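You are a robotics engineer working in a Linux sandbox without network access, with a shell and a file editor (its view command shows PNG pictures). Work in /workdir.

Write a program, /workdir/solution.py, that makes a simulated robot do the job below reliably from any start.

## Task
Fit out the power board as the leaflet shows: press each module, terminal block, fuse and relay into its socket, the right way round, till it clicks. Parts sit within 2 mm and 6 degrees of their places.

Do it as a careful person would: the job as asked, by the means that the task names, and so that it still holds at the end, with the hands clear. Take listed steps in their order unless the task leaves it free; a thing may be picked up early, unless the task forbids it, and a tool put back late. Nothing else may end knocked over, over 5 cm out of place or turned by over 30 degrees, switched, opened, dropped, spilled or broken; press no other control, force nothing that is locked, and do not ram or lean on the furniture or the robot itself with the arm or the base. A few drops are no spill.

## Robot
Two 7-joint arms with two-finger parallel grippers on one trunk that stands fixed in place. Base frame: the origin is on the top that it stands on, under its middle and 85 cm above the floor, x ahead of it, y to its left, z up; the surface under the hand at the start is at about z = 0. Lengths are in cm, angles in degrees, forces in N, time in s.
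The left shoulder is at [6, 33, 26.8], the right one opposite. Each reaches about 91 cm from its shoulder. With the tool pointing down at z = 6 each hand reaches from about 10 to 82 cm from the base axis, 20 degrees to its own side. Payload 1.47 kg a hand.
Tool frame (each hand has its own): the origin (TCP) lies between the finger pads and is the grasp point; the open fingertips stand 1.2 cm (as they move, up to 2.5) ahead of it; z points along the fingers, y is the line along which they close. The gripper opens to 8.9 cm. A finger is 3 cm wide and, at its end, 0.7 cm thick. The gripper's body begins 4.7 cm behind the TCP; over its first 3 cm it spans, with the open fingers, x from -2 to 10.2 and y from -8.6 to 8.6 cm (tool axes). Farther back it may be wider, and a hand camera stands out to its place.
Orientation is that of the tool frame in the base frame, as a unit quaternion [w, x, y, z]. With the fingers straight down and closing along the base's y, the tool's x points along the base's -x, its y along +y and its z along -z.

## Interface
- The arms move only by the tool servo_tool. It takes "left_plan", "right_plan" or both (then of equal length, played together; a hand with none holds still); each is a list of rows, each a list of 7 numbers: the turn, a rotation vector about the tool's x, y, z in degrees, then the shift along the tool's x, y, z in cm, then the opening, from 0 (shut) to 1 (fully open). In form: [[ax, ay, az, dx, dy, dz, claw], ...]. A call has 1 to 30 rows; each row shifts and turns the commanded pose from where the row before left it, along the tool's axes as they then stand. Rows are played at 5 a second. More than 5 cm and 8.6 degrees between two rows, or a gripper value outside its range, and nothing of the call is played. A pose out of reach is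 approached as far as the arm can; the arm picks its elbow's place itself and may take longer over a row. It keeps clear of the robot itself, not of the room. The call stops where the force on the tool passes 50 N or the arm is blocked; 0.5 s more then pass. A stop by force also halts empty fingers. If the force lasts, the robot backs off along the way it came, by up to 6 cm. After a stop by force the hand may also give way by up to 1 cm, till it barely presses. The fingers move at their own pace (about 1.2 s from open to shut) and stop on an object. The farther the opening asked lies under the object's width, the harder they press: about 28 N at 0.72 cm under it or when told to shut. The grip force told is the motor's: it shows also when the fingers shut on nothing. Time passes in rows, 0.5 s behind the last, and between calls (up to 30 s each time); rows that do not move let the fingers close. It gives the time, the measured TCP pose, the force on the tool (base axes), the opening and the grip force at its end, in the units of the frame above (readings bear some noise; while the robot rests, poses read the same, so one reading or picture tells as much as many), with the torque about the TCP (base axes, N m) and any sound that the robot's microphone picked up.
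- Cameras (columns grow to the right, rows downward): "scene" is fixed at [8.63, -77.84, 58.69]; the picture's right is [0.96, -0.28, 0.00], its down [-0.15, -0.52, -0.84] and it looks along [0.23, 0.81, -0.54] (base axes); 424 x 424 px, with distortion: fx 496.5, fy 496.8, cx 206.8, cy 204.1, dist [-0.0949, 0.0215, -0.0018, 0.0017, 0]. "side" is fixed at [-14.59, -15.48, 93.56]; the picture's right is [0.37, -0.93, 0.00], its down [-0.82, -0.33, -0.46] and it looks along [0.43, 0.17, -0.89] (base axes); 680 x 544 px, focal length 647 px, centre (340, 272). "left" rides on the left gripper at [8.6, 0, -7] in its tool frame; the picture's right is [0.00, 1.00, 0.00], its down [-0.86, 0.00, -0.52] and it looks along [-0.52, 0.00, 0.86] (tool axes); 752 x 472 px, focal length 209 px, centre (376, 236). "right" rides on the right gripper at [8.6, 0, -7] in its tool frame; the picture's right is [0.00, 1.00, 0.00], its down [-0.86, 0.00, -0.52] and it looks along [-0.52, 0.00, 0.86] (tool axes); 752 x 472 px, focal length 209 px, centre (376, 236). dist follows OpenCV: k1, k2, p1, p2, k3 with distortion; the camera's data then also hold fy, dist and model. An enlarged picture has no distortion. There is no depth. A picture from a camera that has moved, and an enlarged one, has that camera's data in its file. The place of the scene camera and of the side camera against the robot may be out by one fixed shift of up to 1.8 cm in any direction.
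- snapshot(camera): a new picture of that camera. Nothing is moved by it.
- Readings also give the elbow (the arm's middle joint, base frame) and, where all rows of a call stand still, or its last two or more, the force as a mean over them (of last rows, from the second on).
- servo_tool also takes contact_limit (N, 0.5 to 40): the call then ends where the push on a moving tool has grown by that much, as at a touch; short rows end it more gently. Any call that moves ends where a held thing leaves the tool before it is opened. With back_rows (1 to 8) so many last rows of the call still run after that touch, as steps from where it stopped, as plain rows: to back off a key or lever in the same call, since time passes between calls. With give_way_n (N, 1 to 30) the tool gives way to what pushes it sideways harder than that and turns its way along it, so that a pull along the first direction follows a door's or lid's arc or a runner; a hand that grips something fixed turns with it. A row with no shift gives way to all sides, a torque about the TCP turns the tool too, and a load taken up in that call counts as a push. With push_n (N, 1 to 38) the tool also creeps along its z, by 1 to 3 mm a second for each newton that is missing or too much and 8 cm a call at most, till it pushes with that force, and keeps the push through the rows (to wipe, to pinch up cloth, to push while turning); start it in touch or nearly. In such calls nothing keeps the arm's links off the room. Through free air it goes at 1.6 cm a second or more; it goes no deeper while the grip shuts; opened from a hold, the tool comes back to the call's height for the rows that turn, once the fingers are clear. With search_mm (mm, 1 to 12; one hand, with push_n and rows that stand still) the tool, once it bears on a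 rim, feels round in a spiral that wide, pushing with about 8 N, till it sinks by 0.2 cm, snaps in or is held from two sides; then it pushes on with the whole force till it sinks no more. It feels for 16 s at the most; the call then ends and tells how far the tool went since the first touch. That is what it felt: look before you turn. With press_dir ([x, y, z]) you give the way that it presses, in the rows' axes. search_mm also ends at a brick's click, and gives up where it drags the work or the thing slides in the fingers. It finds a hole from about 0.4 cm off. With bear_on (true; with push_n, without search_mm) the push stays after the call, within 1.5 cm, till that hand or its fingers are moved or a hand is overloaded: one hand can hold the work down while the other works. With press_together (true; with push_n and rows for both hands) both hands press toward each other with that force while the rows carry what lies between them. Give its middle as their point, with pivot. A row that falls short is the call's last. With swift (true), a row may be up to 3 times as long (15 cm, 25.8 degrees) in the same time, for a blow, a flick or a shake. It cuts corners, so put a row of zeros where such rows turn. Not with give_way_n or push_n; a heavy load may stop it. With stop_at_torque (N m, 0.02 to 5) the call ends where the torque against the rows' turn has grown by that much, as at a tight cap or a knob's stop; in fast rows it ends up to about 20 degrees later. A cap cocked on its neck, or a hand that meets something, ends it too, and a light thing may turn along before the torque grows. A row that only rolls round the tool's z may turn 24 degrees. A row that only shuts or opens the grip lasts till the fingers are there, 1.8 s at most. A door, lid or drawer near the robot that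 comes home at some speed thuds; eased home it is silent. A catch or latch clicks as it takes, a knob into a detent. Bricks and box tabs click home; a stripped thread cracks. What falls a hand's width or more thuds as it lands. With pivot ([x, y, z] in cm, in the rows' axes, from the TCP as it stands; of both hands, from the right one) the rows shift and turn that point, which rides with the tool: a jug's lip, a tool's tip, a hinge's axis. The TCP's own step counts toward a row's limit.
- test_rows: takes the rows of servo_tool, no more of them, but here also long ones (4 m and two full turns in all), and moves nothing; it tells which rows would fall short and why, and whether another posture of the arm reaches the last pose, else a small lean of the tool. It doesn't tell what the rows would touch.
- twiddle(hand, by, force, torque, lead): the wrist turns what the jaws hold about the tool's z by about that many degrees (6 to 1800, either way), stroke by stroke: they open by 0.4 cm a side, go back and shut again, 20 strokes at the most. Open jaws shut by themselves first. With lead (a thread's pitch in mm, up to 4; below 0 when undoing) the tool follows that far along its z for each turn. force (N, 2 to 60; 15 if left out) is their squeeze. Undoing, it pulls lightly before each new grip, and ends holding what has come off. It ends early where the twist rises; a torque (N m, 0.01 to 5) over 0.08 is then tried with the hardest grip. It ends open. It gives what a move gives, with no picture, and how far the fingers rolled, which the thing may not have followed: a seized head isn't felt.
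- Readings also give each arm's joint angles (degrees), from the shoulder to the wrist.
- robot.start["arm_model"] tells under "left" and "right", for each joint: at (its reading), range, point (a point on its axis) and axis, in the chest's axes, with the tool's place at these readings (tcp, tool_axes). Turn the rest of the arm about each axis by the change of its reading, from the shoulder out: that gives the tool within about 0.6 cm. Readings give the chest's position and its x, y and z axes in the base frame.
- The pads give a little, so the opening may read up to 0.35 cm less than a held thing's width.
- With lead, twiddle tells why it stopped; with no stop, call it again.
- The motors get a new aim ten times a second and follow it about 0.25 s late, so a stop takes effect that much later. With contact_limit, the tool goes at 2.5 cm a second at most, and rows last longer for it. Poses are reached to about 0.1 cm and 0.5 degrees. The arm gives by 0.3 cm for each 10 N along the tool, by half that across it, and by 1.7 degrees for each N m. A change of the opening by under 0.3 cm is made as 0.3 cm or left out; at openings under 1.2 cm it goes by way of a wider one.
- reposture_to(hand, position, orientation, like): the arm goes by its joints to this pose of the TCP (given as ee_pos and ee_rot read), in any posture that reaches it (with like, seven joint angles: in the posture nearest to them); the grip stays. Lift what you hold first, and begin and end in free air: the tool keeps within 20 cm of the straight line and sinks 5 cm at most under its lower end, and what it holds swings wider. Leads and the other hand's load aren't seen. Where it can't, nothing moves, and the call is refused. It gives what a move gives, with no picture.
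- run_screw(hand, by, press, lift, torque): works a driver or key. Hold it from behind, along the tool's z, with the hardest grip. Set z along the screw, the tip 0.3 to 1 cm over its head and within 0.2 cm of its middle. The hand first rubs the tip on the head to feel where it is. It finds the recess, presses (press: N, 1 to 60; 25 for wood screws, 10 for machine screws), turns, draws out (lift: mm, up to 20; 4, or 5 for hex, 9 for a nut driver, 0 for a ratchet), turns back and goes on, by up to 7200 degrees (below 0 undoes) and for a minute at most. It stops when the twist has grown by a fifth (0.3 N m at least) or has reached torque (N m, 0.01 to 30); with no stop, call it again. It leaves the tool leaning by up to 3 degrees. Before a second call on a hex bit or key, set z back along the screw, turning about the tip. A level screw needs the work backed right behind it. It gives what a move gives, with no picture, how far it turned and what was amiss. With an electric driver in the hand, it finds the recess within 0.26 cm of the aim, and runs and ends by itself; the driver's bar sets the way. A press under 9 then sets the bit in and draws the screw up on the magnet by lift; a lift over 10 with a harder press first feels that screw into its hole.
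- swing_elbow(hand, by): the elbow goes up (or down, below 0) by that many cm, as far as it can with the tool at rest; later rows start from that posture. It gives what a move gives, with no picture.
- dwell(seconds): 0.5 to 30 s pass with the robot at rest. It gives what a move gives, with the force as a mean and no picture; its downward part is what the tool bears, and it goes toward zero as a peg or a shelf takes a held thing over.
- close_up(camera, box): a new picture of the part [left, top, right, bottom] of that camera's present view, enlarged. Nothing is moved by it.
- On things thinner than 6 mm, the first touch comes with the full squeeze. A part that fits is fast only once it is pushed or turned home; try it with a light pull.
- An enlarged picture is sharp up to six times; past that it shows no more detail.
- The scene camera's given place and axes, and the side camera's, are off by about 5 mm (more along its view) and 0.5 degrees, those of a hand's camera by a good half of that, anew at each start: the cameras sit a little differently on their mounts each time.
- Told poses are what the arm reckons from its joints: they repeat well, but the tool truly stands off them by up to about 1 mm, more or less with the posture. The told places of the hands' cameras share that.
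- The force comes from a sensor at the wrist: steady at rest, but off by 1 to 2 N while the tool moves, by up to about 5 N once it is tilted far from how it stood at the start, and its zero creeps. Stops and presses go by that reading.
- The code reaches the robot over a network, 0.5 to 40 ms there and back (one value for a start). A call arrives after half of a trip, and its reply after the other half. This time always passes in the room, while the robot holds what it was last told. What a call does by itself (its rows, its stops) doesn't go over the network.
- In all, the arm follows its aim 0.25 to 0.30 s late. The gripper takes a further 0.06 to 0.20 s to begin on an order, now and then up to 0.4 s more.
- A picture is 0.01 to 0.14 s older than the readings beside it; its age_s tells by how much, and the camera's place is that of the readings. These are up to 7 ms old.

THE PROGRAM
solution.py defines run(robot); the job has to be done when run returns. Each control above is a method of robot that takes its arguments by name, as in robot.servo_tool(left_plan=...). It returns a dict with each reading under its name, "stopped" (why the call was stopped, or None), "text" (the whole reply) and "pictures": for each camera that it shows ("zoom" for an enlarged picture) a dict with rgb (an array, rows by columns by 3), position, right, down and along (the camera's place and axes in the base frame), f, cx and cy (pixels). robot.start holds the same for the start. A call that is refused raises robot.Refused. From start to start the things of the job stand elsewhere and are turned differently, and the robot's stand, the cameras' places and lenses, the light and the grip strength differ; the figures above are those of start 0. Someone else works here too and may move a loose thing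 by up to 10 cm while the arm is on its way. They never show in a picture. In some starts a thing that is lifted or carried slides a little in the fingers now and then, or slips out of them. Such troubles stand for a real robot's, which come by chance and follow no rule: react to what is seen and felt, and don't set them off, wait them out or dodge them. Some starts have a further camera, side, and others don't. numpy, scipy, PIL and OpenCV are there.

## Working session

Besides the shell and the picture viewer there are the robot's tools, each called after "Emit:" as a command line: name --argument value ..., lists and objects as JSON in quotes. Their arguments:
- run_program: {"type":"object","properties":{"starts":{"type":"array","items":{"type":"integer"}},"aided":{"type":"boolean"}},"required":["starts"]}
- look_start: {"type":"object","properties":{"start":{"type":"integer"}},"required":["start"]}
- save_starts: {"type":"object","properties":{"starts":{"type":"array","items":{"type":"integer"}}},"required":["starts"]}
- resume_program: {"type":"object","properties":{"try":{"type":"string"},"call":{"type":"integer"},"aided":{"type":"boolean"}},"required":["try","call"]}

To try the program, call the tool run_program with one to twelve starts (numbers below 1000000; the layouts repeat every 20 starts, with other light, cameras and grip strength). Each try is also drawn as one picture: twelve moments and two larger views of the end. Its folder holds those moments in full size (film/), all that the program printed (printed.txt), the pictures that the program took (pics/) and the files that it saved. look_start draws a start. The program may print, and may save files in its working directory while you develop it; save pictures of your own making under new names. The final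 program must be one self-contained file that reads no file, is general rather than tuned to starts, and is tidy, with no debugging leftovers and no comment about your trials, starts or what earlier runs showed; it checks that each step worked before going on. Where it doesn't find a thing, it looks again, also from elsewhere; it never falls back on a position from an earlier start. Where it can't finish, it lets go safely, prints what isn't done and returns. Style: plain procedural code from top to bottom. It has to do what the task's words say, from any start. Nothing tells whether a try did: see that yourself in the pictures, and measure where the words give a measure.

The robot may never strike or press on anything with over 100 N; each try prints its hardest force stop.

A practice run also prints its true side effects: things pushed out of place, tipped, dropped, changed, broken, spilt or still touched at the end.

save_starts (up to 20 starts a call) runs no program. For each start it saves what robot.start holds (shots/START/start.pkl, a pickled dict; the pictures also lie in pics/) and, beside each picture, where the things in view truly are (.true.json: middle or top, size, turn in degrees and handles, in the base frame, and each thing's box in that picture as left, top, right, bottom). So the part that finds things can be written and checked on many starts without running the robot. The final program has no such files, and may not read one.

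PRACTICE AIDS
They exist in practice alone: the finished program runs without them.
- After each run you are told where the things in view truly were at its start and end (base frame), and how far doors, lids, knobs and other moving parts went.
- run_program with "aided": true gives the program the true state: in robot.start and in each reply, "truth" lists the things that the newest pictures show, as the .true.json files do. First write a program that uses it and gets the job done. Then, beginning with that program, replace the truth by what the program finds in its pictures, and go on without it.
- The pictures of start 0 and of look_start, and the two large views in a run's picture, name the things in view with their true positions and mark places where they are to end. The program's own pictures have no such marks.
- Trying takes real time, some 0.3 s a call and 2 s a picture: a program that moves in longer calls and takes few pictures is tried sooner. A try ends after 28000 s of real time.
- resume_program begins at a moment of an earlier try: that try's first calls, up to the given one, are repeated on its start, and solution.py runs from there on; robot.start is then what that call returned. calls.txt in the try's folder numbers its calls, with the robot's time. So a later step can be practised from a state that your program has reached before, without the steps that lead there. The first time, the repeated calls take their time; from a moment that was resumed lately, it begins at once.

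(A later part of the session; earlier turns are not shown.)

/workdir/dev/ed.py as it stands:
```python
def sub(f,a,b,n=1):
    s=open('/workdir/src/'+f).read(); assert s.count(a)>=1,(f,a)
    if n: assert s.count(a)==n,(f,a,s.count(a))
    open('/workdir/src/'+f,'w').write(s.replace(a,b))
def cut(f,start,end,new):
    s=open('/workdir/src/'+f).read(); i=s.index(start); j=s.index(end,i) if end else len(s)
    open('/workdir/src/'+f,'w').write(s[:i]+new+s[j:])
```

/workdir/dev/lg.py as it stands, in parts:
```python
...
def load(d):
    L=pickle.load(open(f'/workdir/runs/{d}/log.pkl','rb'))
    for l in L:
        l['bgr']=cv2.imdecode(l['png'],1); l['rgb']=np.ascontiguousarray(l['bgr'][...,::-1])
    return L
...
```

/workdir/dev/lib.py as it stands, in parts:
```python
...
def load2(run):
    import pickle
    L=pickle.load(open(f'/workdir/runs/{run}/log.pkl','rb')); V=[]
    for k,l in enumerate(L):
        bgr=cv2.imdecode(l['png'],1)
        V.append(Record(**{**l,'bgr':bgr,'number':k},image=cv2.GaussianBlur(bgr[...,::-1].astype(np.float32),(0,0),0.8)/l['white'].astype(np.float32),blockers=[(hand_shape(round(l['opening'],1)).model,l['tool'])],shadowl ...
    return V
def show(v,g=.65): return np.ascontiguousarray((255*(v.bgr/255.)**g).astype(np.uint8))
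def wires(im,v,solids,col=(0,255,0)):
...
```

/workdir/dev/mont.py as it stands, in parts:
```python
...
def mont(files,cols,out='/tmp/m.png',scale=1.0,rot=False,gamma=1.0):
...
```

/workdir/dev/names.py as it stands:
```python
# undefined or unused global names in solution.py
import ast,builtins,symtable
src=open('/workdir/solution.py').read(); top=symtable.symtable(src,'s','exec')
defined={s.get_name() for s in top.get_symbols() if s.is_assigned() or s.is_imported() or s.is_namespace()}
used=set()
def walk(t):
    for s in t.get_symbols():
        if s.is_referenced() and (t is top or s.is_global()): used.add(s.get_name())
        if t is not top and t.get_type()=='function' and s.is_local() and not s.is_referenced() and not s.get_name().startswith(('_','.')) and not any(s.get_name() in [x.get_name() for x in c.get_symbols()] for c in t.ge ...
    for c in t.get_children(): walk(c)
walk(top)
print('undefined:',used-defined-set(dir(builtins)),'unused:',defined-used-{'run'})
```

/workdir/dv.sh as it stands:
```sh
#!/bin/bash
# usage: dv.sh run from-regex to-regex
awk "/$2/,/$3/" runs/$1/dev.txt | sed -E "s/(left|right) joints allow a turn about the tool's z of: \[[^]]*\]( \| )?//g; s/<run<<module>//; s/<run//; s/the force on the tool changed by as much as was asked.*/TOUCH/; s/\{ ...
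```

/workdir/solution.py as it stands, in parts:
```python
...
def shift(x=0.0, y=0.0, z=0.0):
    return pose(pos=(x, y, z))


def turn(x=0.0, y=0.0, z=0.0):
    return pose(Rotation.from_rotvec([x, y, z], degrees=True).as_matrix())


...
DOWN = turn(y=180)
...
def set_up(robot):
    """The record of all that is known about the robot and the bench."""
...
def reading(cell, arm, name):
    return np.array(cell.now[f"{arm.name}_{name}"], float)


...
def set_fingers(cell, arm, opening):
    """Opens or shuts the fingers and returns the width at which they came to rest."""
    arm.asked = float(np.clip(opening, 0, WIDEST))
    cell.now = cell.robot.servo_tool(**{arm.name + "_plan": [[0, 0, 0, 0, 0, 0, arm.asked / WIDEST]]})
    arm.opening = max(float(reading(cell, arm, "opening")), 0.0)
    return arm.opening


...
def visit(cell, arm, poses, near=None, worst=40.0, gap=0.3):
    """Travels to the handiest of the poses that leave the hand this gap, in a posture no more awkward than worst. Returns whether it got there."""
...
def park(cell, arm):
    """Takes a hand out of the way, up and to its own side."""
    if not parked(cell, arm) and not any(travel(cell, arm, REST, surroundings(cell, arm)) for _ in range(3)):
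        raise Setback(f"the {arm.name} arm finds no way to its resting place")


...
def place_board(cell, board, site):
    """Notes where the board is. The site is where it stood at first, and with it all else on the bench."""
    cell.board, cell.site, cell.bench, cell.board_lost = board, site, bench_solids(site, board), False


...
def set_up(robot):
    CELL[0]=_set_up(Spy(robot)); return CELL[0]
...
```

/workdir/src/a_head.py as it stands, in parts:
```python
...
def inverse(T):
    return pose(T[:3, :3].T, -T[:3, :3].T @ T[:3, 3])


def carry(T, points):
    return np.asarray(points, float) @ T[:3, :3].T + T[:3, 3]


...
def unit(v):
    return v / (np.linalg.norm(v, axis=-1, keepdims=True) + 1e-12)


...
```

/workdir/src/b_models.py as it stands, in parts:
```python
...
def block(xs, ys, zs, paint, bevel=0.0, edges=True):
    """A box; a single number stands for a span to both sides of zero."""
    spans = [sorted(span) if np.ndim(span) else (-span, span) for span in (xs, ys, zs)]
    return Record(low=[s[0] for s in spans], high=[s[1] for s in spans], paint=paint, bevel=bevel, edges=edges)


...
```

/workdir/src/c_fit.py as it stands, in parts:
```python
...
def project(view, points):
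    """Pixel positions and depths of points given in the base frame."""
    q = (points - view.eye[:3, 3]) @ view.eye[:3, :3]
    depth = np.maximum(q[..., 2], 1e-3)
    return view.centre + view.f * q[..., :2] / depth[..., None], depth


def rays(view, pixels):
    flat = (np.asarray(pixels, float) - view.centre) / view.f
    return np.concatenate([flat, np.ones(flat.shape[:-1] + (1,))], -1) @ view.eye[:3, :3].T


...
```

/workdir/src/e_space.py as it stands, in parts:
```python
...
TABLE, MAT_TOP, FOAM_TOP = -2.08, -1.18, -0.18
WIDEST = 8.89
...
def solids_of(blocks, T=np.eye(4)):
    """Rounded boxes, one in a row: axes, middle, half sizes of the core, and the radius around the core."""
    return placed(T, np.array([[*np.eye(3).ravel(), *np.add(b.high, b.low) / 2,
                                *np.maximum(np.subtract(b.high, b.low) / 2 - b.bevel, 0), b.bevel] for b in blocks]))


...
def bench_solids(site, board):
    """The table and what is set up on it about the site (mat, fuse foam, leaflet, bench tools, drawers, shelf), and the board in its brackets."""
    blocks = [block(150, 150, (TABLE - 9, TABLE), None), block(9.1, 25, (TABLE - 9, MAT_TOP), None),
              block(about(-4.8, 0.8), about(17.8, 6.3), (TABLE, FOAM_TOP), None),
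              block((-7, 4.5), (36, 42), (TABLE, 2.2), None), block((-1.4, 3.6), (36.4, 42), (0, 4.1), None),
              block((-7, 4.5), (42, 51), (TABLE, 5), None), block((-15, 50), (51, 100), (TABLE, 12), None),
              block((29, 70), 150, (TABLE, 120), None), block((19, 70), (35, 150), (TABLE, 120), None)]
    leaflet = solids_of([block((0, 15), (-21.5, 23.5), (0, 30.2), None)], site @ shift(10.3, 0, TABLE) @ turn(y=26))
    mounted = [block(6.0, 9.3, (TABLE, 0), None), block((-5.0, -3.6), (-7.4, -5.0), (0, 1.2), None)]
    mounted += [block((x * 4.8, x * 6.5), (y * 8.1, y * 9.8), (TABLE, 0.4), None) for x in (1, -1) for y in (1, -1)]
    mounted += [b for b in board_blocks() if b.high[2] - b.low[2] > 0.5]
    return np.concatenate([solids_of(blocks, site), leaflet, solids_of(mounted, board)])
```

View /tmp/m.png

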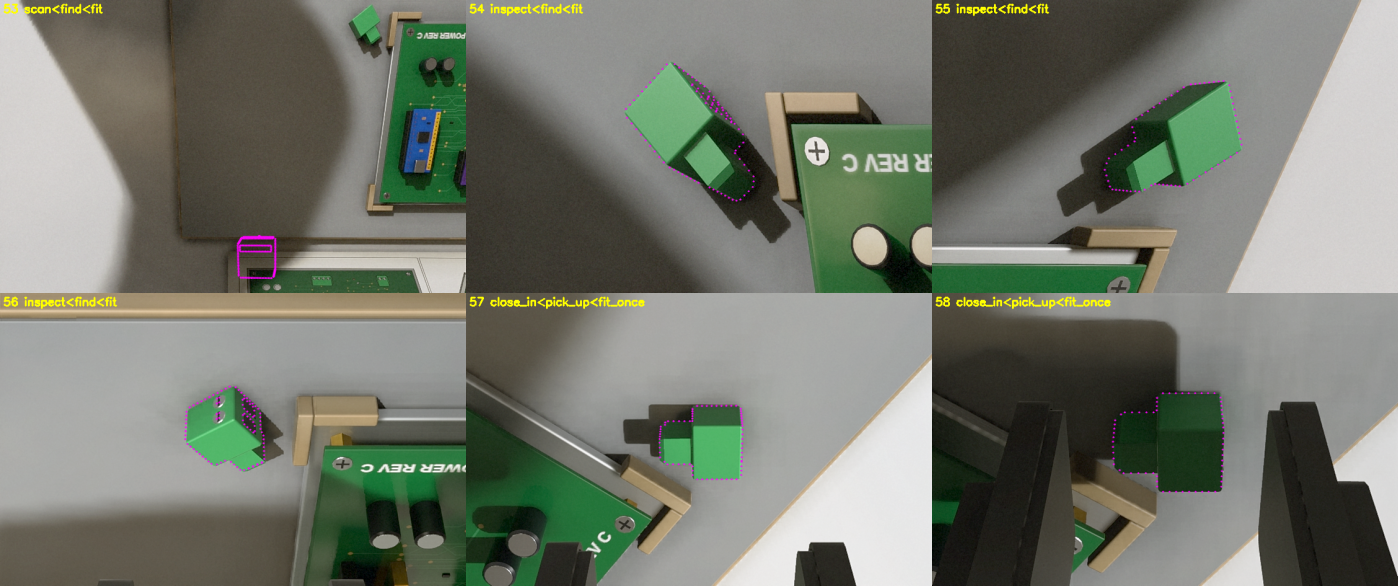

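```bash
cd /workdir; cat dev/lib.py; cat dev/vw.py; python3 - <<'E'
import json
t=json.load(open('shots/11/pics/000_scene.true.json')) if __import__('os').path.exists('shots/11/pics/000_scene.true.json') else None
print(json.dumps(t)[:2500])
E
```

```text
import sys,glob
for _f in sorted(glob.glob('/workdir/src/[a-y]_*.py')): exec(compile(open(_f).read(),_f,'exec'))
np.set_printoptions(precision=3,suppress=True,linewidth=200)
def mkview(l,C=None,M=None):
    if C is None: C,M=l['position'],np.array([l['right'],l['down'],l['along']])
    M=Rotation.from_matrix(M).as_matrix()
    return Record(image=cv2.GaussianBlur(l['rgb'].astype(np.float32),(0,0),0.8),eye=pose(M.T,C),f=l['f'],centre=np.array([l['cx'],l['cy']])-0.5,blockers=[])
def draw(view,items,gamma=0.7,r=1,up=1):
    im=np.ascontiguousarray((255*(np.clip(view.image,0,255)/255)**gamma).astype(np.uint8)[...,::-1])
    if up!=1: im=cv2.resize(im,None,fx=up,fy=up,interpolation=cv2.INTER_CUBIC)
    for model,T in items:
        for p in outline(model,T,view).pixel: cv2.circle(im,tuple((((p+.5)*up-.5)*16).round().astype(int)),16*r,(255,0,255) ,-1,cv2.LINE_AA,4)
    return im
def crop(im,view,X,r,size=None,up=1):
    p,d=project(view,np.array([X],float));r=int(r*view.f/d[0]*up)
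    M=np.float32([[1,0,r-p[0,0]*up],[0,1,r-p[0,1]*up]]);o=cv2.warpAffine(im,M,(2*r,2*r))
    return cv2.resize(o,(size,size),interpolation=cv2.INTER_AREA) if size else o
def load2(run):
    import pickle
    L=pickle.load(open(f'/workdir/runs/{run}/log.pkl','rb')); V=[]
    for k,l in enumerate(L):
        bgr=cv2.imdecode(l['png'],1)
        V.append(Record(**{**l,'bgr':bgr,'number':k},image=cv2.GaussianBlur(bgr[...,::-1].astype(np.float32),(0,0),0.8)/l['white'].astype(np.float32),blockers=[(hand_shape(round(l['opening'],1)).model,l['tool'])],shadowless=False))
    return V
def show(v,g=.65): return np.ascontiguousarray((255*(v.bgr/255.)**g).astype(np.uint8))
def wires(im,v,solids,col=(0,255,0)):
    for r in solids:
        T=pose(r[:9].reshape(3,3),r[9:12]); h=r[12:15]+r[15]
        c=np.array(list(itertools.product(*zip(-h,h))),float)
        for i in range(8):
            for j in (1,2,4):
                if not i&j:
                    p,d=project(v,carry(T,np.linspace(c[i],c[i|j],30)))
                    for k in range(29):
                        if min(d[k],d[k+1])>2 and abs(p[k:k+2]).max()<5000: cv2.line(im,tuple(p[k].round().astype(int)),tuple(p[k+1].round().astype(int)),col,1,cv2.LINE_AA)
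def load3(run):
    """old logs, recalibrated with the joint-zero model"""
    import pickle,os
    V=load2(run)
    if not hasattr(V[0],'bias'): return V
    cell=set_up(Record(start=pickle.load(open('/workdir/shots/0/start.pkl','rb')))); cell.board=V[-1].board
    for v in V: v.tool=shift(*v.bias)@v.tool
    f=f'/tmp/cal_{run}.pkl'
    if not os.path.exists(f):
        g=globals(); keep=g['board_sightings']
        g['board_sightings']=lambda cell,arm:[(v,fit_pose(BOARD,cell.board,[v],(1,1,1,2,2,2),(.8,.6,.5,.4,.3,.2,.12,.06,.03))[0]) for v in [v for v in V if v.tag=='calib' and v.hand==arm.name][1:]]
        calibrate(cell); g['board_sightings']=keep
        pickle.dump((cell.board,{a.name:(a.mount,a.zero) for a in cell.arms}),open(f,'wb'))
    B,S=pickle.load(open(f,'rb'))
    for v in V:
        arm=cell.arms[v.hand=='left']; v.tool=true_tool(arm,v.tool,v.joints,S[v.hand][1]); v.eye=v.tool@S[v.hand][0]; v.board=B; v.blockers=[(v.blockers[0][0],v.tool)]
    return V
# usage: vw.py run view... ; overlays of the last fit
import sys; exec(open('/workdir/dev/lib.py').read()); sys.path.insert(0,'/workdir/dev'); from mont import mont
V=load2(sys.argv[1]); K={k.name:k for k in KINDS}; ims=[]
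for a in sys.argv[2:]:
    v=V[int(a.rstrip('rp'))]; im=show(v)
    if not a.endswith('r'):
        for name,T,T0 in v.fits[-1:]:
            for p in outline(K[name].model,T0 if a.endswith('p') else T,v).pixel: cv2.circle(im,tuple((p*16).round().astype(int)),16,(255,0,255),-1,cv2.LINE_AA,4)
    cv2.putText(im,a+' '+v.caller[:40],(5,20),0,0.6,(0,255,255),2); ims.append(im)
mont(ims,2 if len(ims)<5 else 3,scale=0.85 if len(ims)<5 else 0.62)
{"time_s": 0.0, "things": [{"name": "plug-in relay", "centre": [33.3, 32.2, 1.8], "size": [2.8, 2.8, 3.6], "yaw": 90.0, "tilt": 0, "foot_top_z": [0.0, 3.6], "box": [142, 184, 152, 194]}, {"name": "plug-in relay", "centre": [23.7, 15.5, 2.7], "size": [2.8, 2.8, 3.6], "yaw": 99.0, "tilt": 0, "foot_top_z": [0.9, 4.5], "box": [177, 209, 184, 217]}, {"name": "red blade fuse", "centre": [20.1, 19.3, 1.1], "size": [1.9, 0.5, 1.9], "yaw": -177.0, "tilt": 87, "foot_top_z": [0.8, 1.4]}, {"name": "blue blade fuse", "centre": [15.7, 14.1, 1.1], "size": [1.9, 0.5, 1.9], "yaw": -5.0, "tilt": 87, "foot_top_z": [0.8, 1.4]}, {"name": "yellow blade fuse", "centre": [17.5, 28.9, 0.2], "size": [1.9, 0.5, 1.9], "yaw": 62.0, "tilt": 87, "foot_top_z": [-0.1, 0.5]}, {"name": "small terminal block", "centre": [20.2, -18.6, 1.9], "size": [1.1, 1.5, 2.0], "yaw": 172.0, "tilt": 0, "foot_top_z": [0.9, 2.9]}, {"name": "large terminal block", "centre": [15.9, -12.2, 1.9], "size": [2.2, 1.5, 2.0], "yaw": -118.0, "tilt": 0, "foot_top_z": [0.9, 2.9], "box": [245, 238, 253, 244]}, {"name": "driver module", "centre": [31.0, -22.6, 1.9], "size": [1.6, 2.4, 2.0], "yaw": -34.0, "tilt": 0, "foot_top_z": [0.9, 2.9]}, {"name": "controller module", "centre": [26.2, -12.8, 1.6], "size": [1.8, 4.2, 1.4], "yaw": -96.0, "tilt": 0, "foot_top_z": [0.9, 2.3], "box": [248, 212, 254, 223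]}, {"name": "breadboard", "centre": [57.0, 2.0, 21.8], "size": [4.8, 3.5, 0.8], "yaw": -90.0, "tilt": 0, "foot_top_z": [21.3, 22.2]}, {"name": "servos drawer", "centre": [61.9, 2.0, 30.7], "handles": [[54.1, 2.0, 32.4]], "moves": "slides", "axis": [-1.0, 0.0, 0.0], "now": 0.0, "shut_open": [0.0, 11.8]}, {"name": "fifth-lowest-row fifth-from-left drawer", "centre": [61.9, 2.0, 26.2], "handles": [[54.1, 2.0, 27.9]], "moves": "slides", "axis": [-1.0, 0.0, 0.0], "now": 0.0, "shut_open": [0.0, 11.8]}, {"name": "six-way terminal block", "centre": [62.2, 2.0, 25.7], "size": [3.0, 1.0, 1.4], "yaw": -20.0, "tilt": 0, "foot_top_z": [25.0, 26.4]}, {"name": "caps drawer", "centre": [61.9, 8.0, 30.7], "handles": [[54.1, 8.0, 32.4]], "moves": "slides", "axis": [-1.0, 0.0, 0.0], "now": 0.0, "shut_open": [0.0, 11.8], "box": [201, 94, 207, 101]}, {"name": "fifth-lowest-row fourth-from-left drawer", "centre": [61.9, 8.0, 26.2], "handles": [[54.1, 8.0, 27.9]], "moves": "slides", "axis": [-1.0, 0.0, 0.0], "now": 0.0, "shut_open": [0.0, 11.8]}, {"name": "batteries drawer", "centre": [61.8, -1.0, 35.0], "handles": [[54.1, -1.0, 37.0]], "moves": 
```

```bash
cd /workdir; export OMP_NUM_THREADS=1 OPENBLAS_NUM_THREADS=1; cat > dev/t_br.py <<'E'
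exec(open('/workdir/dev/lib.py').read()); sys.path.insert(0,'/workdir/dev'); from mont import mont
V=load2('021_start71'); ims=[]
for k in (54,55,56,57):
    v=V[k]; im=show(v); B=v.board
    S=solids_of([block((x * 4.8, x * 6.5), (y * 8.1, y * 9.8), (TABLE, 0.4), None) for x in (-1,) for y in (-1,)]+[block(6.0, 9.3, (TABLE, 0), None)],B)
    wires(im,v,S); cv2.putText(im,str(k),(5,20),0,0.6,(0,255,255),2); ims.append(im)
mont(ims,2,scale=1)
E
python3 dev/t_br.py
```

```text
(no output)
```

View /tmp/m.png

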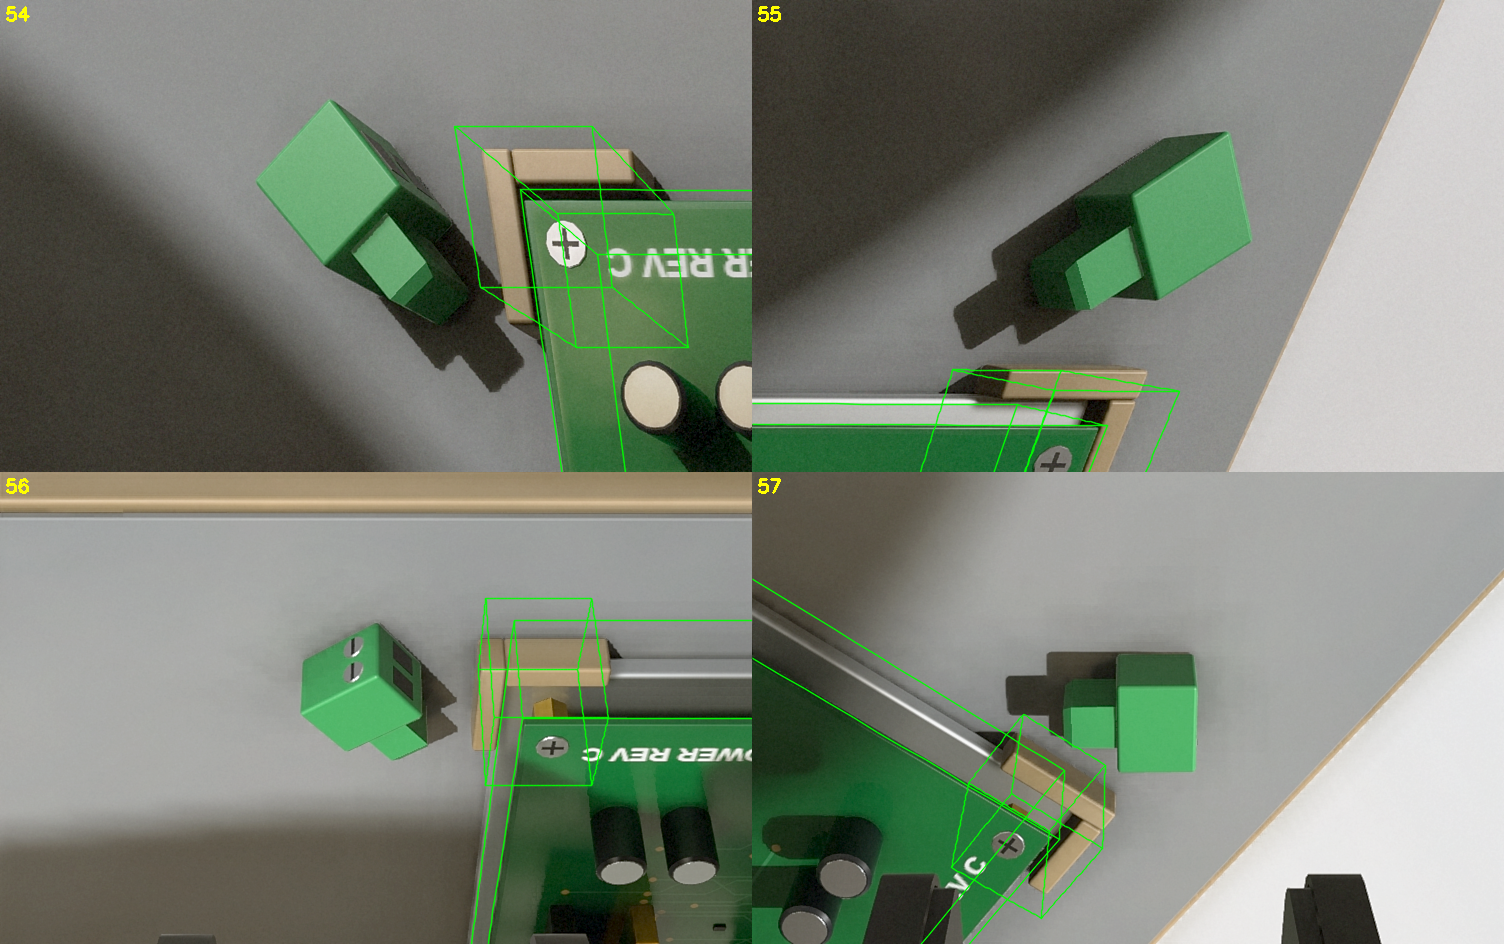

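```bash
cd /workdir; export OMP_NUM_THREADS=1 OPENBLAS_NUM_THREADS=1; cat > dev/t_br.py <<'E'
exec(open('/workdir/dev/lib.py').read()); sys.path.insert(0,'/workdir/dev'); from mont import mont
V=load2('021_start71')
def tri(obs):
    A=np.zeros((3,3));b=np.zeros(3)
    for k,p in obs.items():
        v=V[k]; d=unit(rays(v,np.array([p],float))[0]); M=np.eye(3)-np.outer(d,d); A+=M; b+=M@v.eye[:3,3]
    X=np.linalg.solve(A,b); return carry(inverse(V[54].board),X),[np.round(project(V[k],X[None])[0][0]-p) for k,p in obs.items()]
print(tri({54:(484,151),55:(394,371),56:(479,197),57:(362,343)}))
print(tri({54:(630,151),56:(609,197)}))
print(tri({54:(508,322),55:(232,366),56:(473,277),57:(265,278)}))
print(tri({54:(517,181),56:(506,213),55:(360,400),57:(347,343)}))
def onz(k,p,z):
    v=V[k]; d=rays(v,np.array([p],float))[0]; return carry(inverse(v.board),v.eye[:3,3]+d*(z-v.eye[2,3])/d[2])
for z in (0.9,1.1,1.2,1.3): print(z,onz(55,(100,399),z),onz(56,(700,186),z),onz(57,(100,180),z))
E
python3 dev/t_br.py; grep -n "def ground" -A12 src/*.py; grep -n "def on_board" -A6 src/*.py; grep -n "COVER" src/*.py | head -3
```

```text
(array([-6.605, -9.951, -0.468]), [array([-2., -1.]), array([0., 0.]), array([ 2., -0.]), array([-0., -1.])])
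(array([-6.599, -8.002, -0.47 ]), [array([-0.,  0.]), array([ 0., -0.])])
(array([-4.589, -9.973, -0.575]), [array([4., 9.]), array([17.,  2.]), array([-2., -4.]), array([-6., -5.])])
(array([-6.334, -9.61 , -0.501]), [array([-4., -5.]), array([-4., -6.]), array([ 3., -3.]), array([-11.,   3.])])
0.9 [-2.899 -9.479 -1.181] [-6.072 -6.399 -1.181] [-1.827 -9.595 -1.181]
1.1 [-2.796 -9.504 -0.981] [-6.29  -6.476 -0.981] [-1.809 -9.703 -0.981]
1.2 [-2.744 -9.517 -0.881] [-6.4   -6.514 -0.881] [-1.799 -9.757 -0.881]
1.3 [-2.693 -9.529 -0.781] [-6.509 -6.552 -0.781] [-1.79  -9.812 -0.781]
src/h_search.py:147:def ground(cell, points):
src/h_search.py-148-    """The height of whatever a loose part would lie on at these points."""
src/h_search.py-149-    above = carry(inverse(cell.site), points * [1, 1, 0] + [0, 0, 20])
src/h_search.py-150-    height = 20 - first_hit(GROUND, above, np.broadcast_to([0, 0, -1.0], above.shape))[1]
src/h_search.py-151-    return np.where(on_board(cell, points, 0), cell.board[2, 3], height)
src/h_search.py-152-
src/h_search.py-153-
src/h_search.py-154-def climb(cell, kind, lenses, turns, middles):
src/h_search.py-155-    """Improves many guesses side by side, dropping the poorer ones as the evidence gets sharper."""
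src/h_search.py-156-    for sharpness, keep, angle, step in ((0, 400, 10, 0.2), (0, 250, 8, 0.15), (0, 150, 6, 0.12), (1, 100, 5, 0.09), (1, 60, 4, 0.07),
src/h_search.py-157-                                         (1, 40, 3, 0.05), (1, 40, 2, 0.03)):
src/h_search.py-158-        best = np.argsort(-rough_scores(kind, lenses, sharpness, turns, middles))[:keep]
src/h_search.py-159-        shake = cell.random.normal(size=(len(best), 16, 6)) * (np.arange(16) > 0)[:, None] * cell.random.uniform(0.3, 1.3, (len(best), 16, 1))
src/h_search.py:143:def on_board(cell, points, margin=0.3):
src/h_search.py-144-    return (abs(carry(inverse(cell.board), points)[..., :2]) < np.add((5.9, 9.2), margin)).all(-1)
src/h_search.py-145-
src/h_search.py-146-
src/h_search.py-147-def ground(cell, points):
src/h_search.py-148-    """The height of whatever a loose part would lie on at these points."""
src/h_search.py-149-    above = carry(inverse(cell.site), points * [1, 1, 0] + [0, 0, 20])
src/h_search.py:246:COVER = build_model([block(9.0, 24.9, (-9, MAT_TOP - 0.15), "bench"), block(about(-4.8, 0.75), about(17.8, 6.25), (-9, FOAM_TOP - 0.05), "bench")], 9)
src/i_find.py:48:    view.blockers.append((COVER, cell.site))
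```

```bash
cd /workdir; ./dv.sh 021_start71 "===== blue" "RESULT blue" 200 | grep -E "PLAN|SETBACK|slide_over|track|pose_in blue.*,|close_in<|set_fingers<(pinch|grasp)" | head -50
```

```text
 pose_in blue blade fuse [176, 177] [15.78 14.17 1.15] tilt 87 score 12.2 merit 0.39 lead 5.9
PLAN plan_direct none 0.5s
PLAN plan_handover none 0.5s
PLAN plan_pinch right ax2 w1.90/3.1 f0.59 tip [-0.21 0.8 0.29] z [-1. 0. -0.05] cost -17.3 1.6s
 track track<close_in v [178] sup 0.38 d(tool) [-0.01 0.02 -0.01] [0. 0. 0.]
#816 t1209.3 close_in<pick_up<fit_once r cl6 [15. 14.21 4.93] F [0.4 0. 0.6] w 3.04 g 0.0 
 track track<close_in v [178, 179] sup 0.32 d(tool) [ 0. -0.01 -0.01] [0. 0. 0.]
#819 t1211.3 close_in<pick_up<fit_once r cl6 [15. 14.25 4.53] F [0.1 0. 0.7] w 3.04 g 0.1 
#820 t1212.5 slide_over<pinch<pick_up r cl3 [14.99 14.3 3.91] F [0.2 0.7 3. ] w 3.04 g 0.2 
#821 t1213.5 slide_over<pinch<pick_up r cl2 [14.99 14.28 3.92] F [0.3 0.7 1.9] w 3.04 g 0.1 stopped in row 2 (right hand): TOUCH
SETBACK slide_over<pinch<pick_up the fingers met something on their way to the blue blade fuse
 pose_in blue blade fuse [182, 183] [15.76 14.17 1.15] tilt 87 score 12.0 merit 0.38 lead 5.2
PLAN plan_direct none 0.4s
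PLAN plan_handover none 0.3s
PLAN plan_pinch right ax2 w1.90/3.1 f0.59 tip [-0.21 0.8 0.29] z [-1. 0. -0.05] cost -17.3 1.5s
 track track<close_in v [184] sup 0.37 d(tool) [-0.01 -0.02 -0.01] [0. 0. 0.]
#847 t1262.7 close_in<pick_up<fit_once r cl6 [14.89 14.2 4.85] F [0.1 0.1 0.8] w 3.04 g 0.0 
 track track<close_in v [184, 185] sup 0.38 d(tool) [ 0. 0. -0.01] [0. 0. 0.]
#850 t1264.8 close_in<pick_up<fit_once r cl6 [14.89 14.21 4.43] F [0.3 0.1 1.1] w 3.04 g 0.0 
#851 t1266.0 slide_over<pinch<pick_up r cl3 [14.86 14.2 3.94] F [-0.3 0.4 0.5] w 3.04 g 0.0 stopped in row 3 (right hand): TOUCH
SETBACK slide_over<pinch<pick_up the fingers met something on their way to the blue blade fuse
 pose_in blue blade fuse [188, 189] [15.8 14.15 1.18] tilt 87 score 12.0 merit 0.39 lead 5.5
PLAN plan_direct none 0.5s
PLAN plan_handover none 0.4s
PLAN plan_pinch right ax2 w1.90/3.1 f0.59 tip [-0.21 0.85 0.29] z [-1. 0. -0.05] cost -11.2 1.5s
 track track<close_in v [190] sup 0.38 d(tool) [-0.03 -0.03 -0.02] [0. 0. 0.]
#877 t1316.5 close_in<pick_up<fit_once r cl6 [14.97 14.25 4.98] F [ 0.4 -0.3 1.1] w 3.04 g 0.1 
 track track<close_in v [190, 191] sup 0.35 d(tool) [-0. -0. -0.01] [0. 0. 0.]
#880 t1318.5 close_in<pick_up<fit_once r cl6 [14.98 14.25 4.57] F [ 0.6 -0.3 0.9] w 3.04 g 0.1 
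#881 t1319.9 slide_over<pinch<pick_up r cl3 [14.97 14.31 3.87] F [0.4 0. 1.7] w 3.04 g 0.1 stopped in row 3 (right hand): TOUCH
SETBACK slide_over<pinch<pick_up the fingers met something on their way to the blue blade fuse
 pose_in blue blade fuse [194, 195] [15.77 14.14 1.16] tilt 86 score 12.3 merit 0.40 lead 4.8
PLAN plan_direct none 0.5s
PLAN plan_handover none 0.4s
PLAN plan_pinch right ax2 w1.90/3.1 f0.59 tip [-0.21 0.8 0.29] z [-1. 0. -0.05] cost -11.3 1.6s
 track track<close_in v [196] sup 0.36 d(tool) [-0.01 -0.01 -0.01] [0. 0. 0.]
#906 t1369.8 close_in<pick_up<fit_once r cl6 [14.93 14.2 4.82] F [ 0.3 -0.1 1.1] w 3.04 g 0.1 
 track track<close_in v [196, 197] sup 0.41 d(tool) [-0. 0. 0.01] [0. 0. 0.]
#909 t1371.9 close_in<pick_up<fit_once r cl6 [14.94 14.2 4.42] F [0.5 0.3 1.1] w 3.04 g 0.1 
#910 t1373.2 slide_over<pinch<pick_up r cl3 [14.95 14.28 3.98] F [0. 0.3 4.4] w 3.04 g 0.0 stopped in row 3 (right hand): TOUCH
SETBACK slide_over<pinch<pick_up the fingers met something on their way to the blue blade fuse
 pose_in blue blade fuse [200, 201] [15.79 14.15 1.17] tilt 86 score 12.0 merit 0.38 lead 4.7
PLAN plan_direct none 0.5s
PLAN plan_handover none 0.5s
PLAN plan_pinch right ax2 w1.90/3.1 f0.59 tip [-0.21 0.8 0.29] z [-1. -0. -0.05] cost -5.3 1.7s
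 track track<close_in v [202] sup 0.38 d(tool) [-0.03 -0.01 -0.02] [0. 0. 0.]
#937 t1424.4 close_in<pick_up<fit_once r cl6 [14.89 14.18 4.89] F [ 0.5 -0.2 1.2] w 3.04 g 0.1 
 track track<close_in v [202, 203] sup 0.29 d(tool) [-0. -0.01 -0.01] [0. 0. 0.]
#940 t1426.5 close_in<pick_up<fit_once r cl6 [14.91 14.23 4.55] F [ 0.6 -0.1 1.3] w 3.04 g 0.0 
#941 t1428.0 slide_over<pinch<pick_up r cl3 [14.91 14.31 3.79] F [0.7 0.7 1. ] w 3.04 g 0.1 stopped in row 3 (right hand): TOUCH
```

```bash
cd /workdir; ./dv.sh 021_start73 "===== small" "RESULT small" 300 | grep -E "PLAN|SETBACK|slide_over|track|pose_in small.*,|close_in<|set_fingers<(pinch|grasp)|approach|visit" | head -70
```

```text
#247 t325.0 swing<travel<visit r [ 26.89 -24.44 10.1 ] q [ -58 -20 68 148 -152 -44 -103] 
#252 t332.5 swing<travel<visit l [27.42 18.79 15.35] q [ 39 -42 2 166 -11 55 -32] 
#253 t334.7 swing<travel<visit l [ 23.89 -21.52 10.12] q [ 62 28 11 101 -6 51 -104] 
 pose_in small terminal block [55, 56] [ 15.77 -32.93 0.84] tilt 90 score 11.8 merit 0.43 lead 2.5
PLAN plan_direct none 0.3s
PLAN plan_handover none 0.6s
PLAN plan_pinch left ax1 w1.14/2.3 f0.75 tip [ 0.16 -0. 1.67] z [-0.82 0. 0.57] cost -18.3 1.4s
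#256 t339.5 set_fingers<approach<pick_up l [ 23.98 -21.5 10.12] F [-0.1 0.1 0.6] w 2.36 g 0.0 
#257 t342.0 swing<travel<visit l [ 22.67 -25.21 9.31] q [ 65 36 4 89 18 58 -18] 
#258 t344.4 swing<travel<visit l [ 20.5 -30.96 10.52] q [68 45 -2 77 41 66 69] 
 track track<close_in v [57] sup 0.48 d(tool) [-0.01 -0.01 -0. ] [0. 0. 0.]
#261 t348.5 close_in<pick_up<fit_once l cl6 [ 17.3 -32.24 5.73] F [-0.1 0.3 0.1] w 2.36 g 0.0 left hand out of reach, approached as far as the arm can: row 5 (row 5: the arm would meet the robot's body; short by 0.8 cm and 0.0 degrees) 
SETBACK close_in<pick_up<fit_once the left hand did not get where it was sent: out of reach
#267 t361.7 swing<travel<visit r [ 32.1 -44.76 28.57] q [ 27 -45 -36 136 -23 88 -78] 
#268 t363.9 swing<travel<visit r [ 30.39 -32.67 26.87] q [ 48 -51 -33 142 -22 91 -152] 
#272 t368.7 swing<travel<visit r [ 37.9 -23.63 40.98] q [ 46 -66 -42 147 18 54 -151] 
#273 t370.6 swing<travel<visit r [ 45.18 -39.48 48.17] q [ 29 -63 -49 149 79 37 -163] 
#274 t372.1 swing<travel<visit r [ 43.69 -47.09 30.56] q [ 27 -73 -60 162 86 6 -129] 
#275 t374.1 swing<travel<visit r [ 27.74 -32.35 18.85] q [ 40 -112 -71 162 135 -58 -148] 
#276 t377.3 swing<travel<visit r [ 29.64 -31.21 9.84] q [ 92 -21 -75 146 150 -44 -19] 
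#282 t387.8 swing<travel<visit l [25.34 16.49 21.1 ] q [ 41 -39 9 153 -8 72 -20] 
#283 t390.2 swing<travel<visit l [ 23.96 -21.53 9.81] q [ 62 29 11 101 -7 51 -104] 
 pose_in small terminal block [60, 61] [ 15.8 -32.92 0.9 ] tilt 90 score 12.7 merit 0.42 lead 2.0
#286 t394.3 swing<travel<visit l [ 21.42 -23.16 9.42] q [ 63 33 10 94 4 57 -20] 
#287 t396.7 swing<travel<visit l [ 18.44 -25.14 9.63] q [64 37 10 88 14 62 64] 
 pose_in small terminal block [60, 61, 62] [ 15.76 -32.95 0.86] tilt 90 score 14.5 merit 0.40 lead 2.6
PLAN plan_direct none 0.3s
PLAN plan_handover none 0.7s
PLAN plan_pinch left ax1 w1.14/2.3 f0.74 tip [0.38 0. 1.69] z [-0.71 -0. 0.71] cost -15.6 1.4s
#290 t401.8 set_fingers<approach<pick_up l [ 18.43 -25.13 9.63] F [0.3 0.1 0.2] w 2.36 g 0.0 
#291 t402.9 swing<travel<visit l [ 18.22 -26.72 10.6 ] q [65 38 7 85 20 64 49] 
#292 t405.3 swing<travel<visit l [ 20.42 -28. 9.99] q [ 67 44 -2 79 38 70 -37] 
#293 t407.7 swing<travel<visit l [ 22.87 -30.1 10.48] q [ 64 49 -4 73 50 74 -119] 
 track track<close_in v [63] sup 0.42 d(tool) [-0.03 -0.03 -0.02] [0. 0. 0.]
#296 t412.6 close_in<pick_up<fit_once l cl6 [ 17.68 -32.14 4.81] F [ 0.3 -0.1 0.3] w 2.36 g 0.0 
 track track<close_in v [63, 64] sup 0.43 d(tool) [-0.01 -0.01 -0. ] [0. 0. 0.]
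#299 t414.5 close_in<pick_up<fit_once l cl6 [ 17.44 -32.15 4.58] F [ 0. -0.3 0.5] w 2.36 g 0.0 
#300 t416.5 slide_over<pinch<pick_up l cl3 [ 17.46 -32.16 4.61] F [ 0.2 -0.5 0.3] w 2.36 g 0.0 
#301 t423.1 slide_over<pinch<pick_up l cl2 [ 17.46 -32.16 4.61] F [ 0. -0.2 0.4] w 2.36 g 0.0 
SETBACK slide_over<pinch<pick_up the fingers met something on their way to the small terminal block
#303 t426.5 back_off<recover<recover l cl12 [ 17.43 -32.15 6.87] F [ 0. -0.5 0.3] w 2.36 g 0.1 left hand out of reach, approached as far as the arm can: row 2 (row 2: the arm would meet the robot's body; short by 0.7 cm and 0.0 degrees) 
#307 t439.3 swing<travel<visit r [ 32.12 -44.84 28.64] q [ 27 -45 -36 136 -23 88 -78] 
#308 t441.7 swing<travel<visit r [ 30.39 -32.89 26.83] q [ 48 -51 -34 142 -22 91 -152] 
#312 t448.4 swing<travel<visit r [ 42.46 -21.74 47.33] q [ 25 -51 -28 150 78 51 -154] 
#313 t451.1 swing<travel<visit r [ 34.89 -28.86 20.07] q [ 65 -92 -52 165 116 -46 -117] 
#314 t453.8 swing<travel<visit r [ 29.69 -31.31 10.09] q [ 92 -21 -74 146 150 -44 -19] 
#321 t464.9 swing<travel<visit l [26.06 26.51 22.55] q [ 31 -55 5 160 -14 79 -28] 
#322 t468.1 swing<travel<visit l [ 23.97 -21.52 10.13] q [ 62 28 11 101 -6 52 -104] 
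 pose_in small terminal block [67, 68] [ 15.78 -32.91 0.9 ] tilt 90 score 12.8 merit 0.42 lead 2.1
PLAN plan_direct none 0.2s
PLAN plan_handover none 0.6s
PLAN plan_pinch right ax1 w1.14/2.3 f0.74 tip [0.38 0. 1.69] z [-0.71 -0. 0.71] cost -14.5 1.3s
#327 t477.4 set_fingers<approach<pick_up r [ 27.53 -57.92 30.43] F [ 0.1 0. -0.1] w 2.28 g 0.1 
#328 t479.6 swing<travel<visit r [ 27. -46.36 18.95] q [-34 -2 28 134 -25 97 -65] 
#329 t481.1 swing<travel<visit r [ 24.02 -38.83 14.22] q [-59 16 65 137 -24 102 -97] 
#330 t482.6 swing<travel<visit r [ 23.01 -32.57 17.28] q [ -84 34 104 140 -24 107 -130] 
#331 t483.8 swing<travel<visit r [ 23.03 -29.97 10.45] q [ -80 44 96 146 -31 94 -150] 
 track track<close_in v [69] sup 0.41 d(tool) [ 0.03 -0.06 0.02] [0. 0. 0.]
#334 t488.7 close_in<pick_up<fit_once r cl6 [ 17.71 -32.13 4.8 ] F [-0.6 0. 0.6] w 2.28 g 0.0 
 track track<close_in v [69, 70] sup 0.42 d(tool) [ 0. -0.01 0. ] [0. 0. 0.]
#337 t490.6 close_in<pick_up<fit_once r cl6 [ 17.57 -32.28 4.66] F [-0.5 -0.1 0.6] w 2.28 g 0.1 
#338 t492.6 slide_over<pinch<pick_up r cl3 [ 17.56 -32.27 4.66] F [-0.5 0. 0.5] w 2.28 g 0.1 
#339 t499.2 slide_over<pinch<pick_up r cl2 [ 17.56 -32.27 4.66] F [-0.6 0. 0.4] w 2.28 g 0.1 
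SETBACK slide_over<pinch<pick_up the fingers met something on their way to the small terminal block
#341 t503.5 back_off<recover<recover r cl12 [ 17.55 -32.23 7.6 ] F [-0.7 -0.1 0.1] w 2.28 g 0.1 right hand out of reach, approached as far as the arm can: row 3 (row 3: the arm would meet the robot's body; short by 1.5 cm and 0.0 degrees) 
#343 t510.2 swing<travel<visit r [ 30.4 -32.74 26.92] q [-118 59 139 141 -29 97 -142] 
#347 t515.9 swing<travel<visit r [ 47.54 -33.12 35.84] q [-138 54 151 155 -86 44 -120] 
#348 t517.8 swing<travel<visit r [ 31.91 -21.55 17.27] q [-168 44 168 169 -143 -17 -97] 
#349 t519.8 swing<travel<visit r [35.44 -6.39 21.89] q [-108 29 124 154 -113 -13 -143] 
#350 t521.5 swing<travel<visit r [ 31.96 -17.59 9.29] q [ -81 1 76 155 -120 -33 -146] 
```

```bash
cd /workdir; export OMP_NUM_THREADS=1 OPENBLAS_NUM_THREADS=1; python3 - <<'E'
import json,glob,pickle,numpy as np
names=('relay','fuse','terminal block','module')
for k in range(20):
    s=pickle.load(open(f'shots/{k}/start.pkl','rb'))
    sh=[np.add(s['arm_model'][n]['point'][1],s['chest position'])[:2] for n in('left','right')]
    th={}
    for f in glob.glob(f'shots/{k}/pics/*.true.json'):
        for t in json.load(open(f))['things']:
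            if any(n in t['name'] for n in names) and t['centre'][2]<5 and 'six' not in t['name']: th[(t['name'],tuple(t['centre']))]=t
    out=[]
    for t in th.values():
        c=np.array(t['centre'][:2]); d=min(np.linalg.norm(c-x) for x in sh); d0=np.linalg.norm(c)
        if d<14 or d0<17: out.append(f"{t['name'][:12]} {t['centre']} tilt{t['tilt']} d{d:.1f}/{d0:.1f}")
    print(k,np.round(sh[0],1),out)
E
python3 dev/vw.py 021_start71 176 177 178 179; grep -E "^ *(299|300|301)\b" runs/021_start73/calls.txt | cut -c1-300
```

```text
0 [ 6. 33.] ['small termin [19.9, -31.7, 1.0] tilt0 d13.9/37.4']
1 [ 6. 33.] ['small termin [16.9, -26.1, 0.6] tilt90 d12.9/31.1']
2 [ 6. 33.] ['small termin [17.3, -27.1, 1.0] tilt0 d12.7/32.2']
3 [ 6. 33.] ['blue blade f [5.1, 7.3, 0.2] tilt87 d25.7/8.9', 'small termin [9.8, -19.6, 1.0] tilt180 d13.9/21.9']
4 [ 6. 33.] ['blue blade f [11.5, 7.7, 0.2] tilt87 d25.9/13.8', 'yellow blade [14.2, 23.9, 0.2] tilt87 d12.3/27.8']
5 [ 6. 33.] []
6 [ 6. 33.] []
7 [ 6. 33.] []
8 [ 6. 33.] []
9 [ 6. 33.] ['small termin [13.7, -24.7, 1.0] tilt180 d11.3/28.2']
10 [ 6. 33.] ['small termin [19.2, -33.6, 1.0] tilt0 d13.2/38.7']
11 [ 6. 33.] ['yellow blade [17.5, 28.9, 0.2] tilt87 d12.2/33.8']
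12 [ 6. 33.] []
13 [ 6. 33.] ['small termin [15.7, -33.0, 0.8] tilt90 d9.7/36.5']
14 [ 6. 33.] []
15 [ 6. 33.] []
16 [ 6. 33.] ['yellow blade [11.1, 24.2, 0.2] tilt87 d10.2/26.6', 'small termin [19.6, -35.3, 1.0] tilt0 d13.8/40.4']
17 [ 6. 33.] ['large termin [13.6, -27.2, 1.0] tilt180 d9.5/30.4']
18 [ 6. 33.] ['blue blade f [14.2, 4.5, 1.1] tilt87 d29.7/14.9', 'large termin [14.6, -24.3, 1.9] tilt0 d12.2/28.3']
19 [ 6. 33.] ['red blade fu [12.9, 10.4, 0.6] tilt56 d23.6/16.6']
299 425.1 s dwell
300 426.5 s servo_tool
301 431.3 s servo_tool
```

View /tmp/m.png

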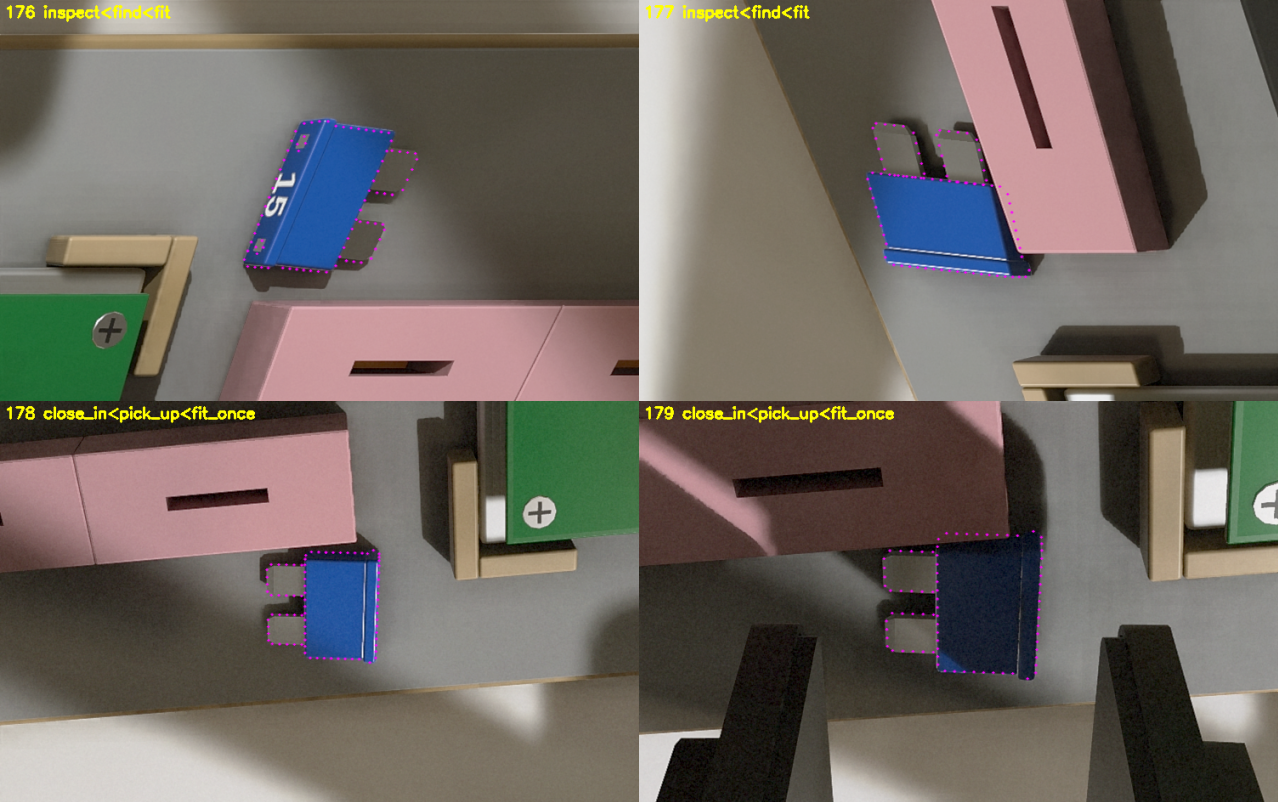

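```bash
cd /workdir; export OMP_NUM_THREADS=1 OPENBLAS_NUM_THREADS=1; cat mk.sh; python3 - <<'E'
exec(open('/workdir/dev/ed.py').read())
sub('e_space.py','''    mounted = [block(6.0, 9.3, (TABLE, 0), None), block((-5.0, -3.6), (-7.4, -5.0), (0, 1.2), None)]
    mounted += [block((x * 4.8, x * 6.5), (y * 8.1, y * 9.8), (TABLE, 0.4), None) for x in (1, -1) for y in (1, -1)]
''','''    mounted = [block(6.0, 9.3, (TABLE, 0), None), block(6.3, 9.65, (TABLE, -0.85), None), block((-5.0, -3.6), (-7.4, -5.0), (0, 1.2), None)]
    for x, y in itertools.product((1, -1), repeat=2):
        mounted += [block((x * 4.5, x * 6.72), (y * 7.9, y * 10.07), (TABLE, -0.42), None), block((x * 5, x * 5.8), (y * 8.3, y * 9.1), (0, 0.25), None)]
''')
E
cat > dev/x_body.py <<'E'
import pickle
def run(robot):
    cell=set_up(robot); B=shift(27.8,-3,2.08); place_board(cell,B,B); out=[]
    for centre,azs,arms in (((6,-33),(0,45,80),(0,1)),((0,0),(0,45),(0,))):
      for a in arms:
        arm=cell.arms[a]; park(cell,arm.other); set_fingers(cell,arm,2.4)
        for az in azs:
          for roll in (0,90):
            for lean in (0,25,45,60):
                F=shift(*centre)@turn(z=az)
                O=turn(y=lean)@turn(z=180)@DOWN@turn(z=roll)
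                poses=[F@shift(r,0,13)@O@turn(z=f) for r in (19,) for f in ((0,180) if roll else (0,))]
                try: ok=visit(cell,arm,poses,worst=14)
                except Exception as e: ok=False
                if not ok: out.append(dict(skip=(centre,a,az,roll,lean))); continue
                T=arm.aim
                for z in (2.5,4.5,7,10,13):
                    down=np.array([0,0,z-T[2,3]])@T[:3,:3]; inward=(F[:3,:3]@[-0.5,0,0])@T[:3,:3]
                    rows=[[0,0,0,*down,2.4/WIDEST]]+[[0,0,0,*inward,2.4/WIDEST]]*29
                    try: r=robot.test_rows(**{arm.name+'_plan':np.array(rows).tolist()})['text']
                    except Exception as e: r='EXC '+str(e)
                    out.append(dict(centre=centre,arm=a,az=az,roll=roll,lean=lean,z=z,T=T.copy(),q=reading(cell,arm,'joint angles'),text=r))
                pickle.dump(out,open('body.pkl','wb'))
    print(len(out)); print(out[1].get('text'))
E
./mk.sh x_body.py | grep -v "unused"; tail -5 solution.py
```

```text
#!/bin/bash
# usage: mk.sh [dev files to append]
cd /workdir; cat src/[a-z]_*.py > solution.py; for f in "$@"; do echo >> solution.py; cat dev/$f >> solution.py; done; python3 -m py_compile solution.py && wc -l solution.py
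mkdir -p /tmp/imp && cd /tmp/imp && python3 -c "import runpy; runpy.run_path('/workdir/solution.py'); print('imports')" && python3 /workdir/dev/names.py
2030 solution.py
imports
                    try: r=robot.test_rows(**{arm.name+'_plan':np.array(rows).tolist()})['text']
                    except Exception as e: r='EXC '+str(e)
                    out.append(dict(centre=centre,arm=a,az=az,roll=roll,lean=lean,z=z,T=T.copy(),q=reading(cell,arm,'joint angles'),text=r))
                pickle.dump(out,open('body.pkl','wb'))
    print(len(out)); print(out[1].get('text'))
```

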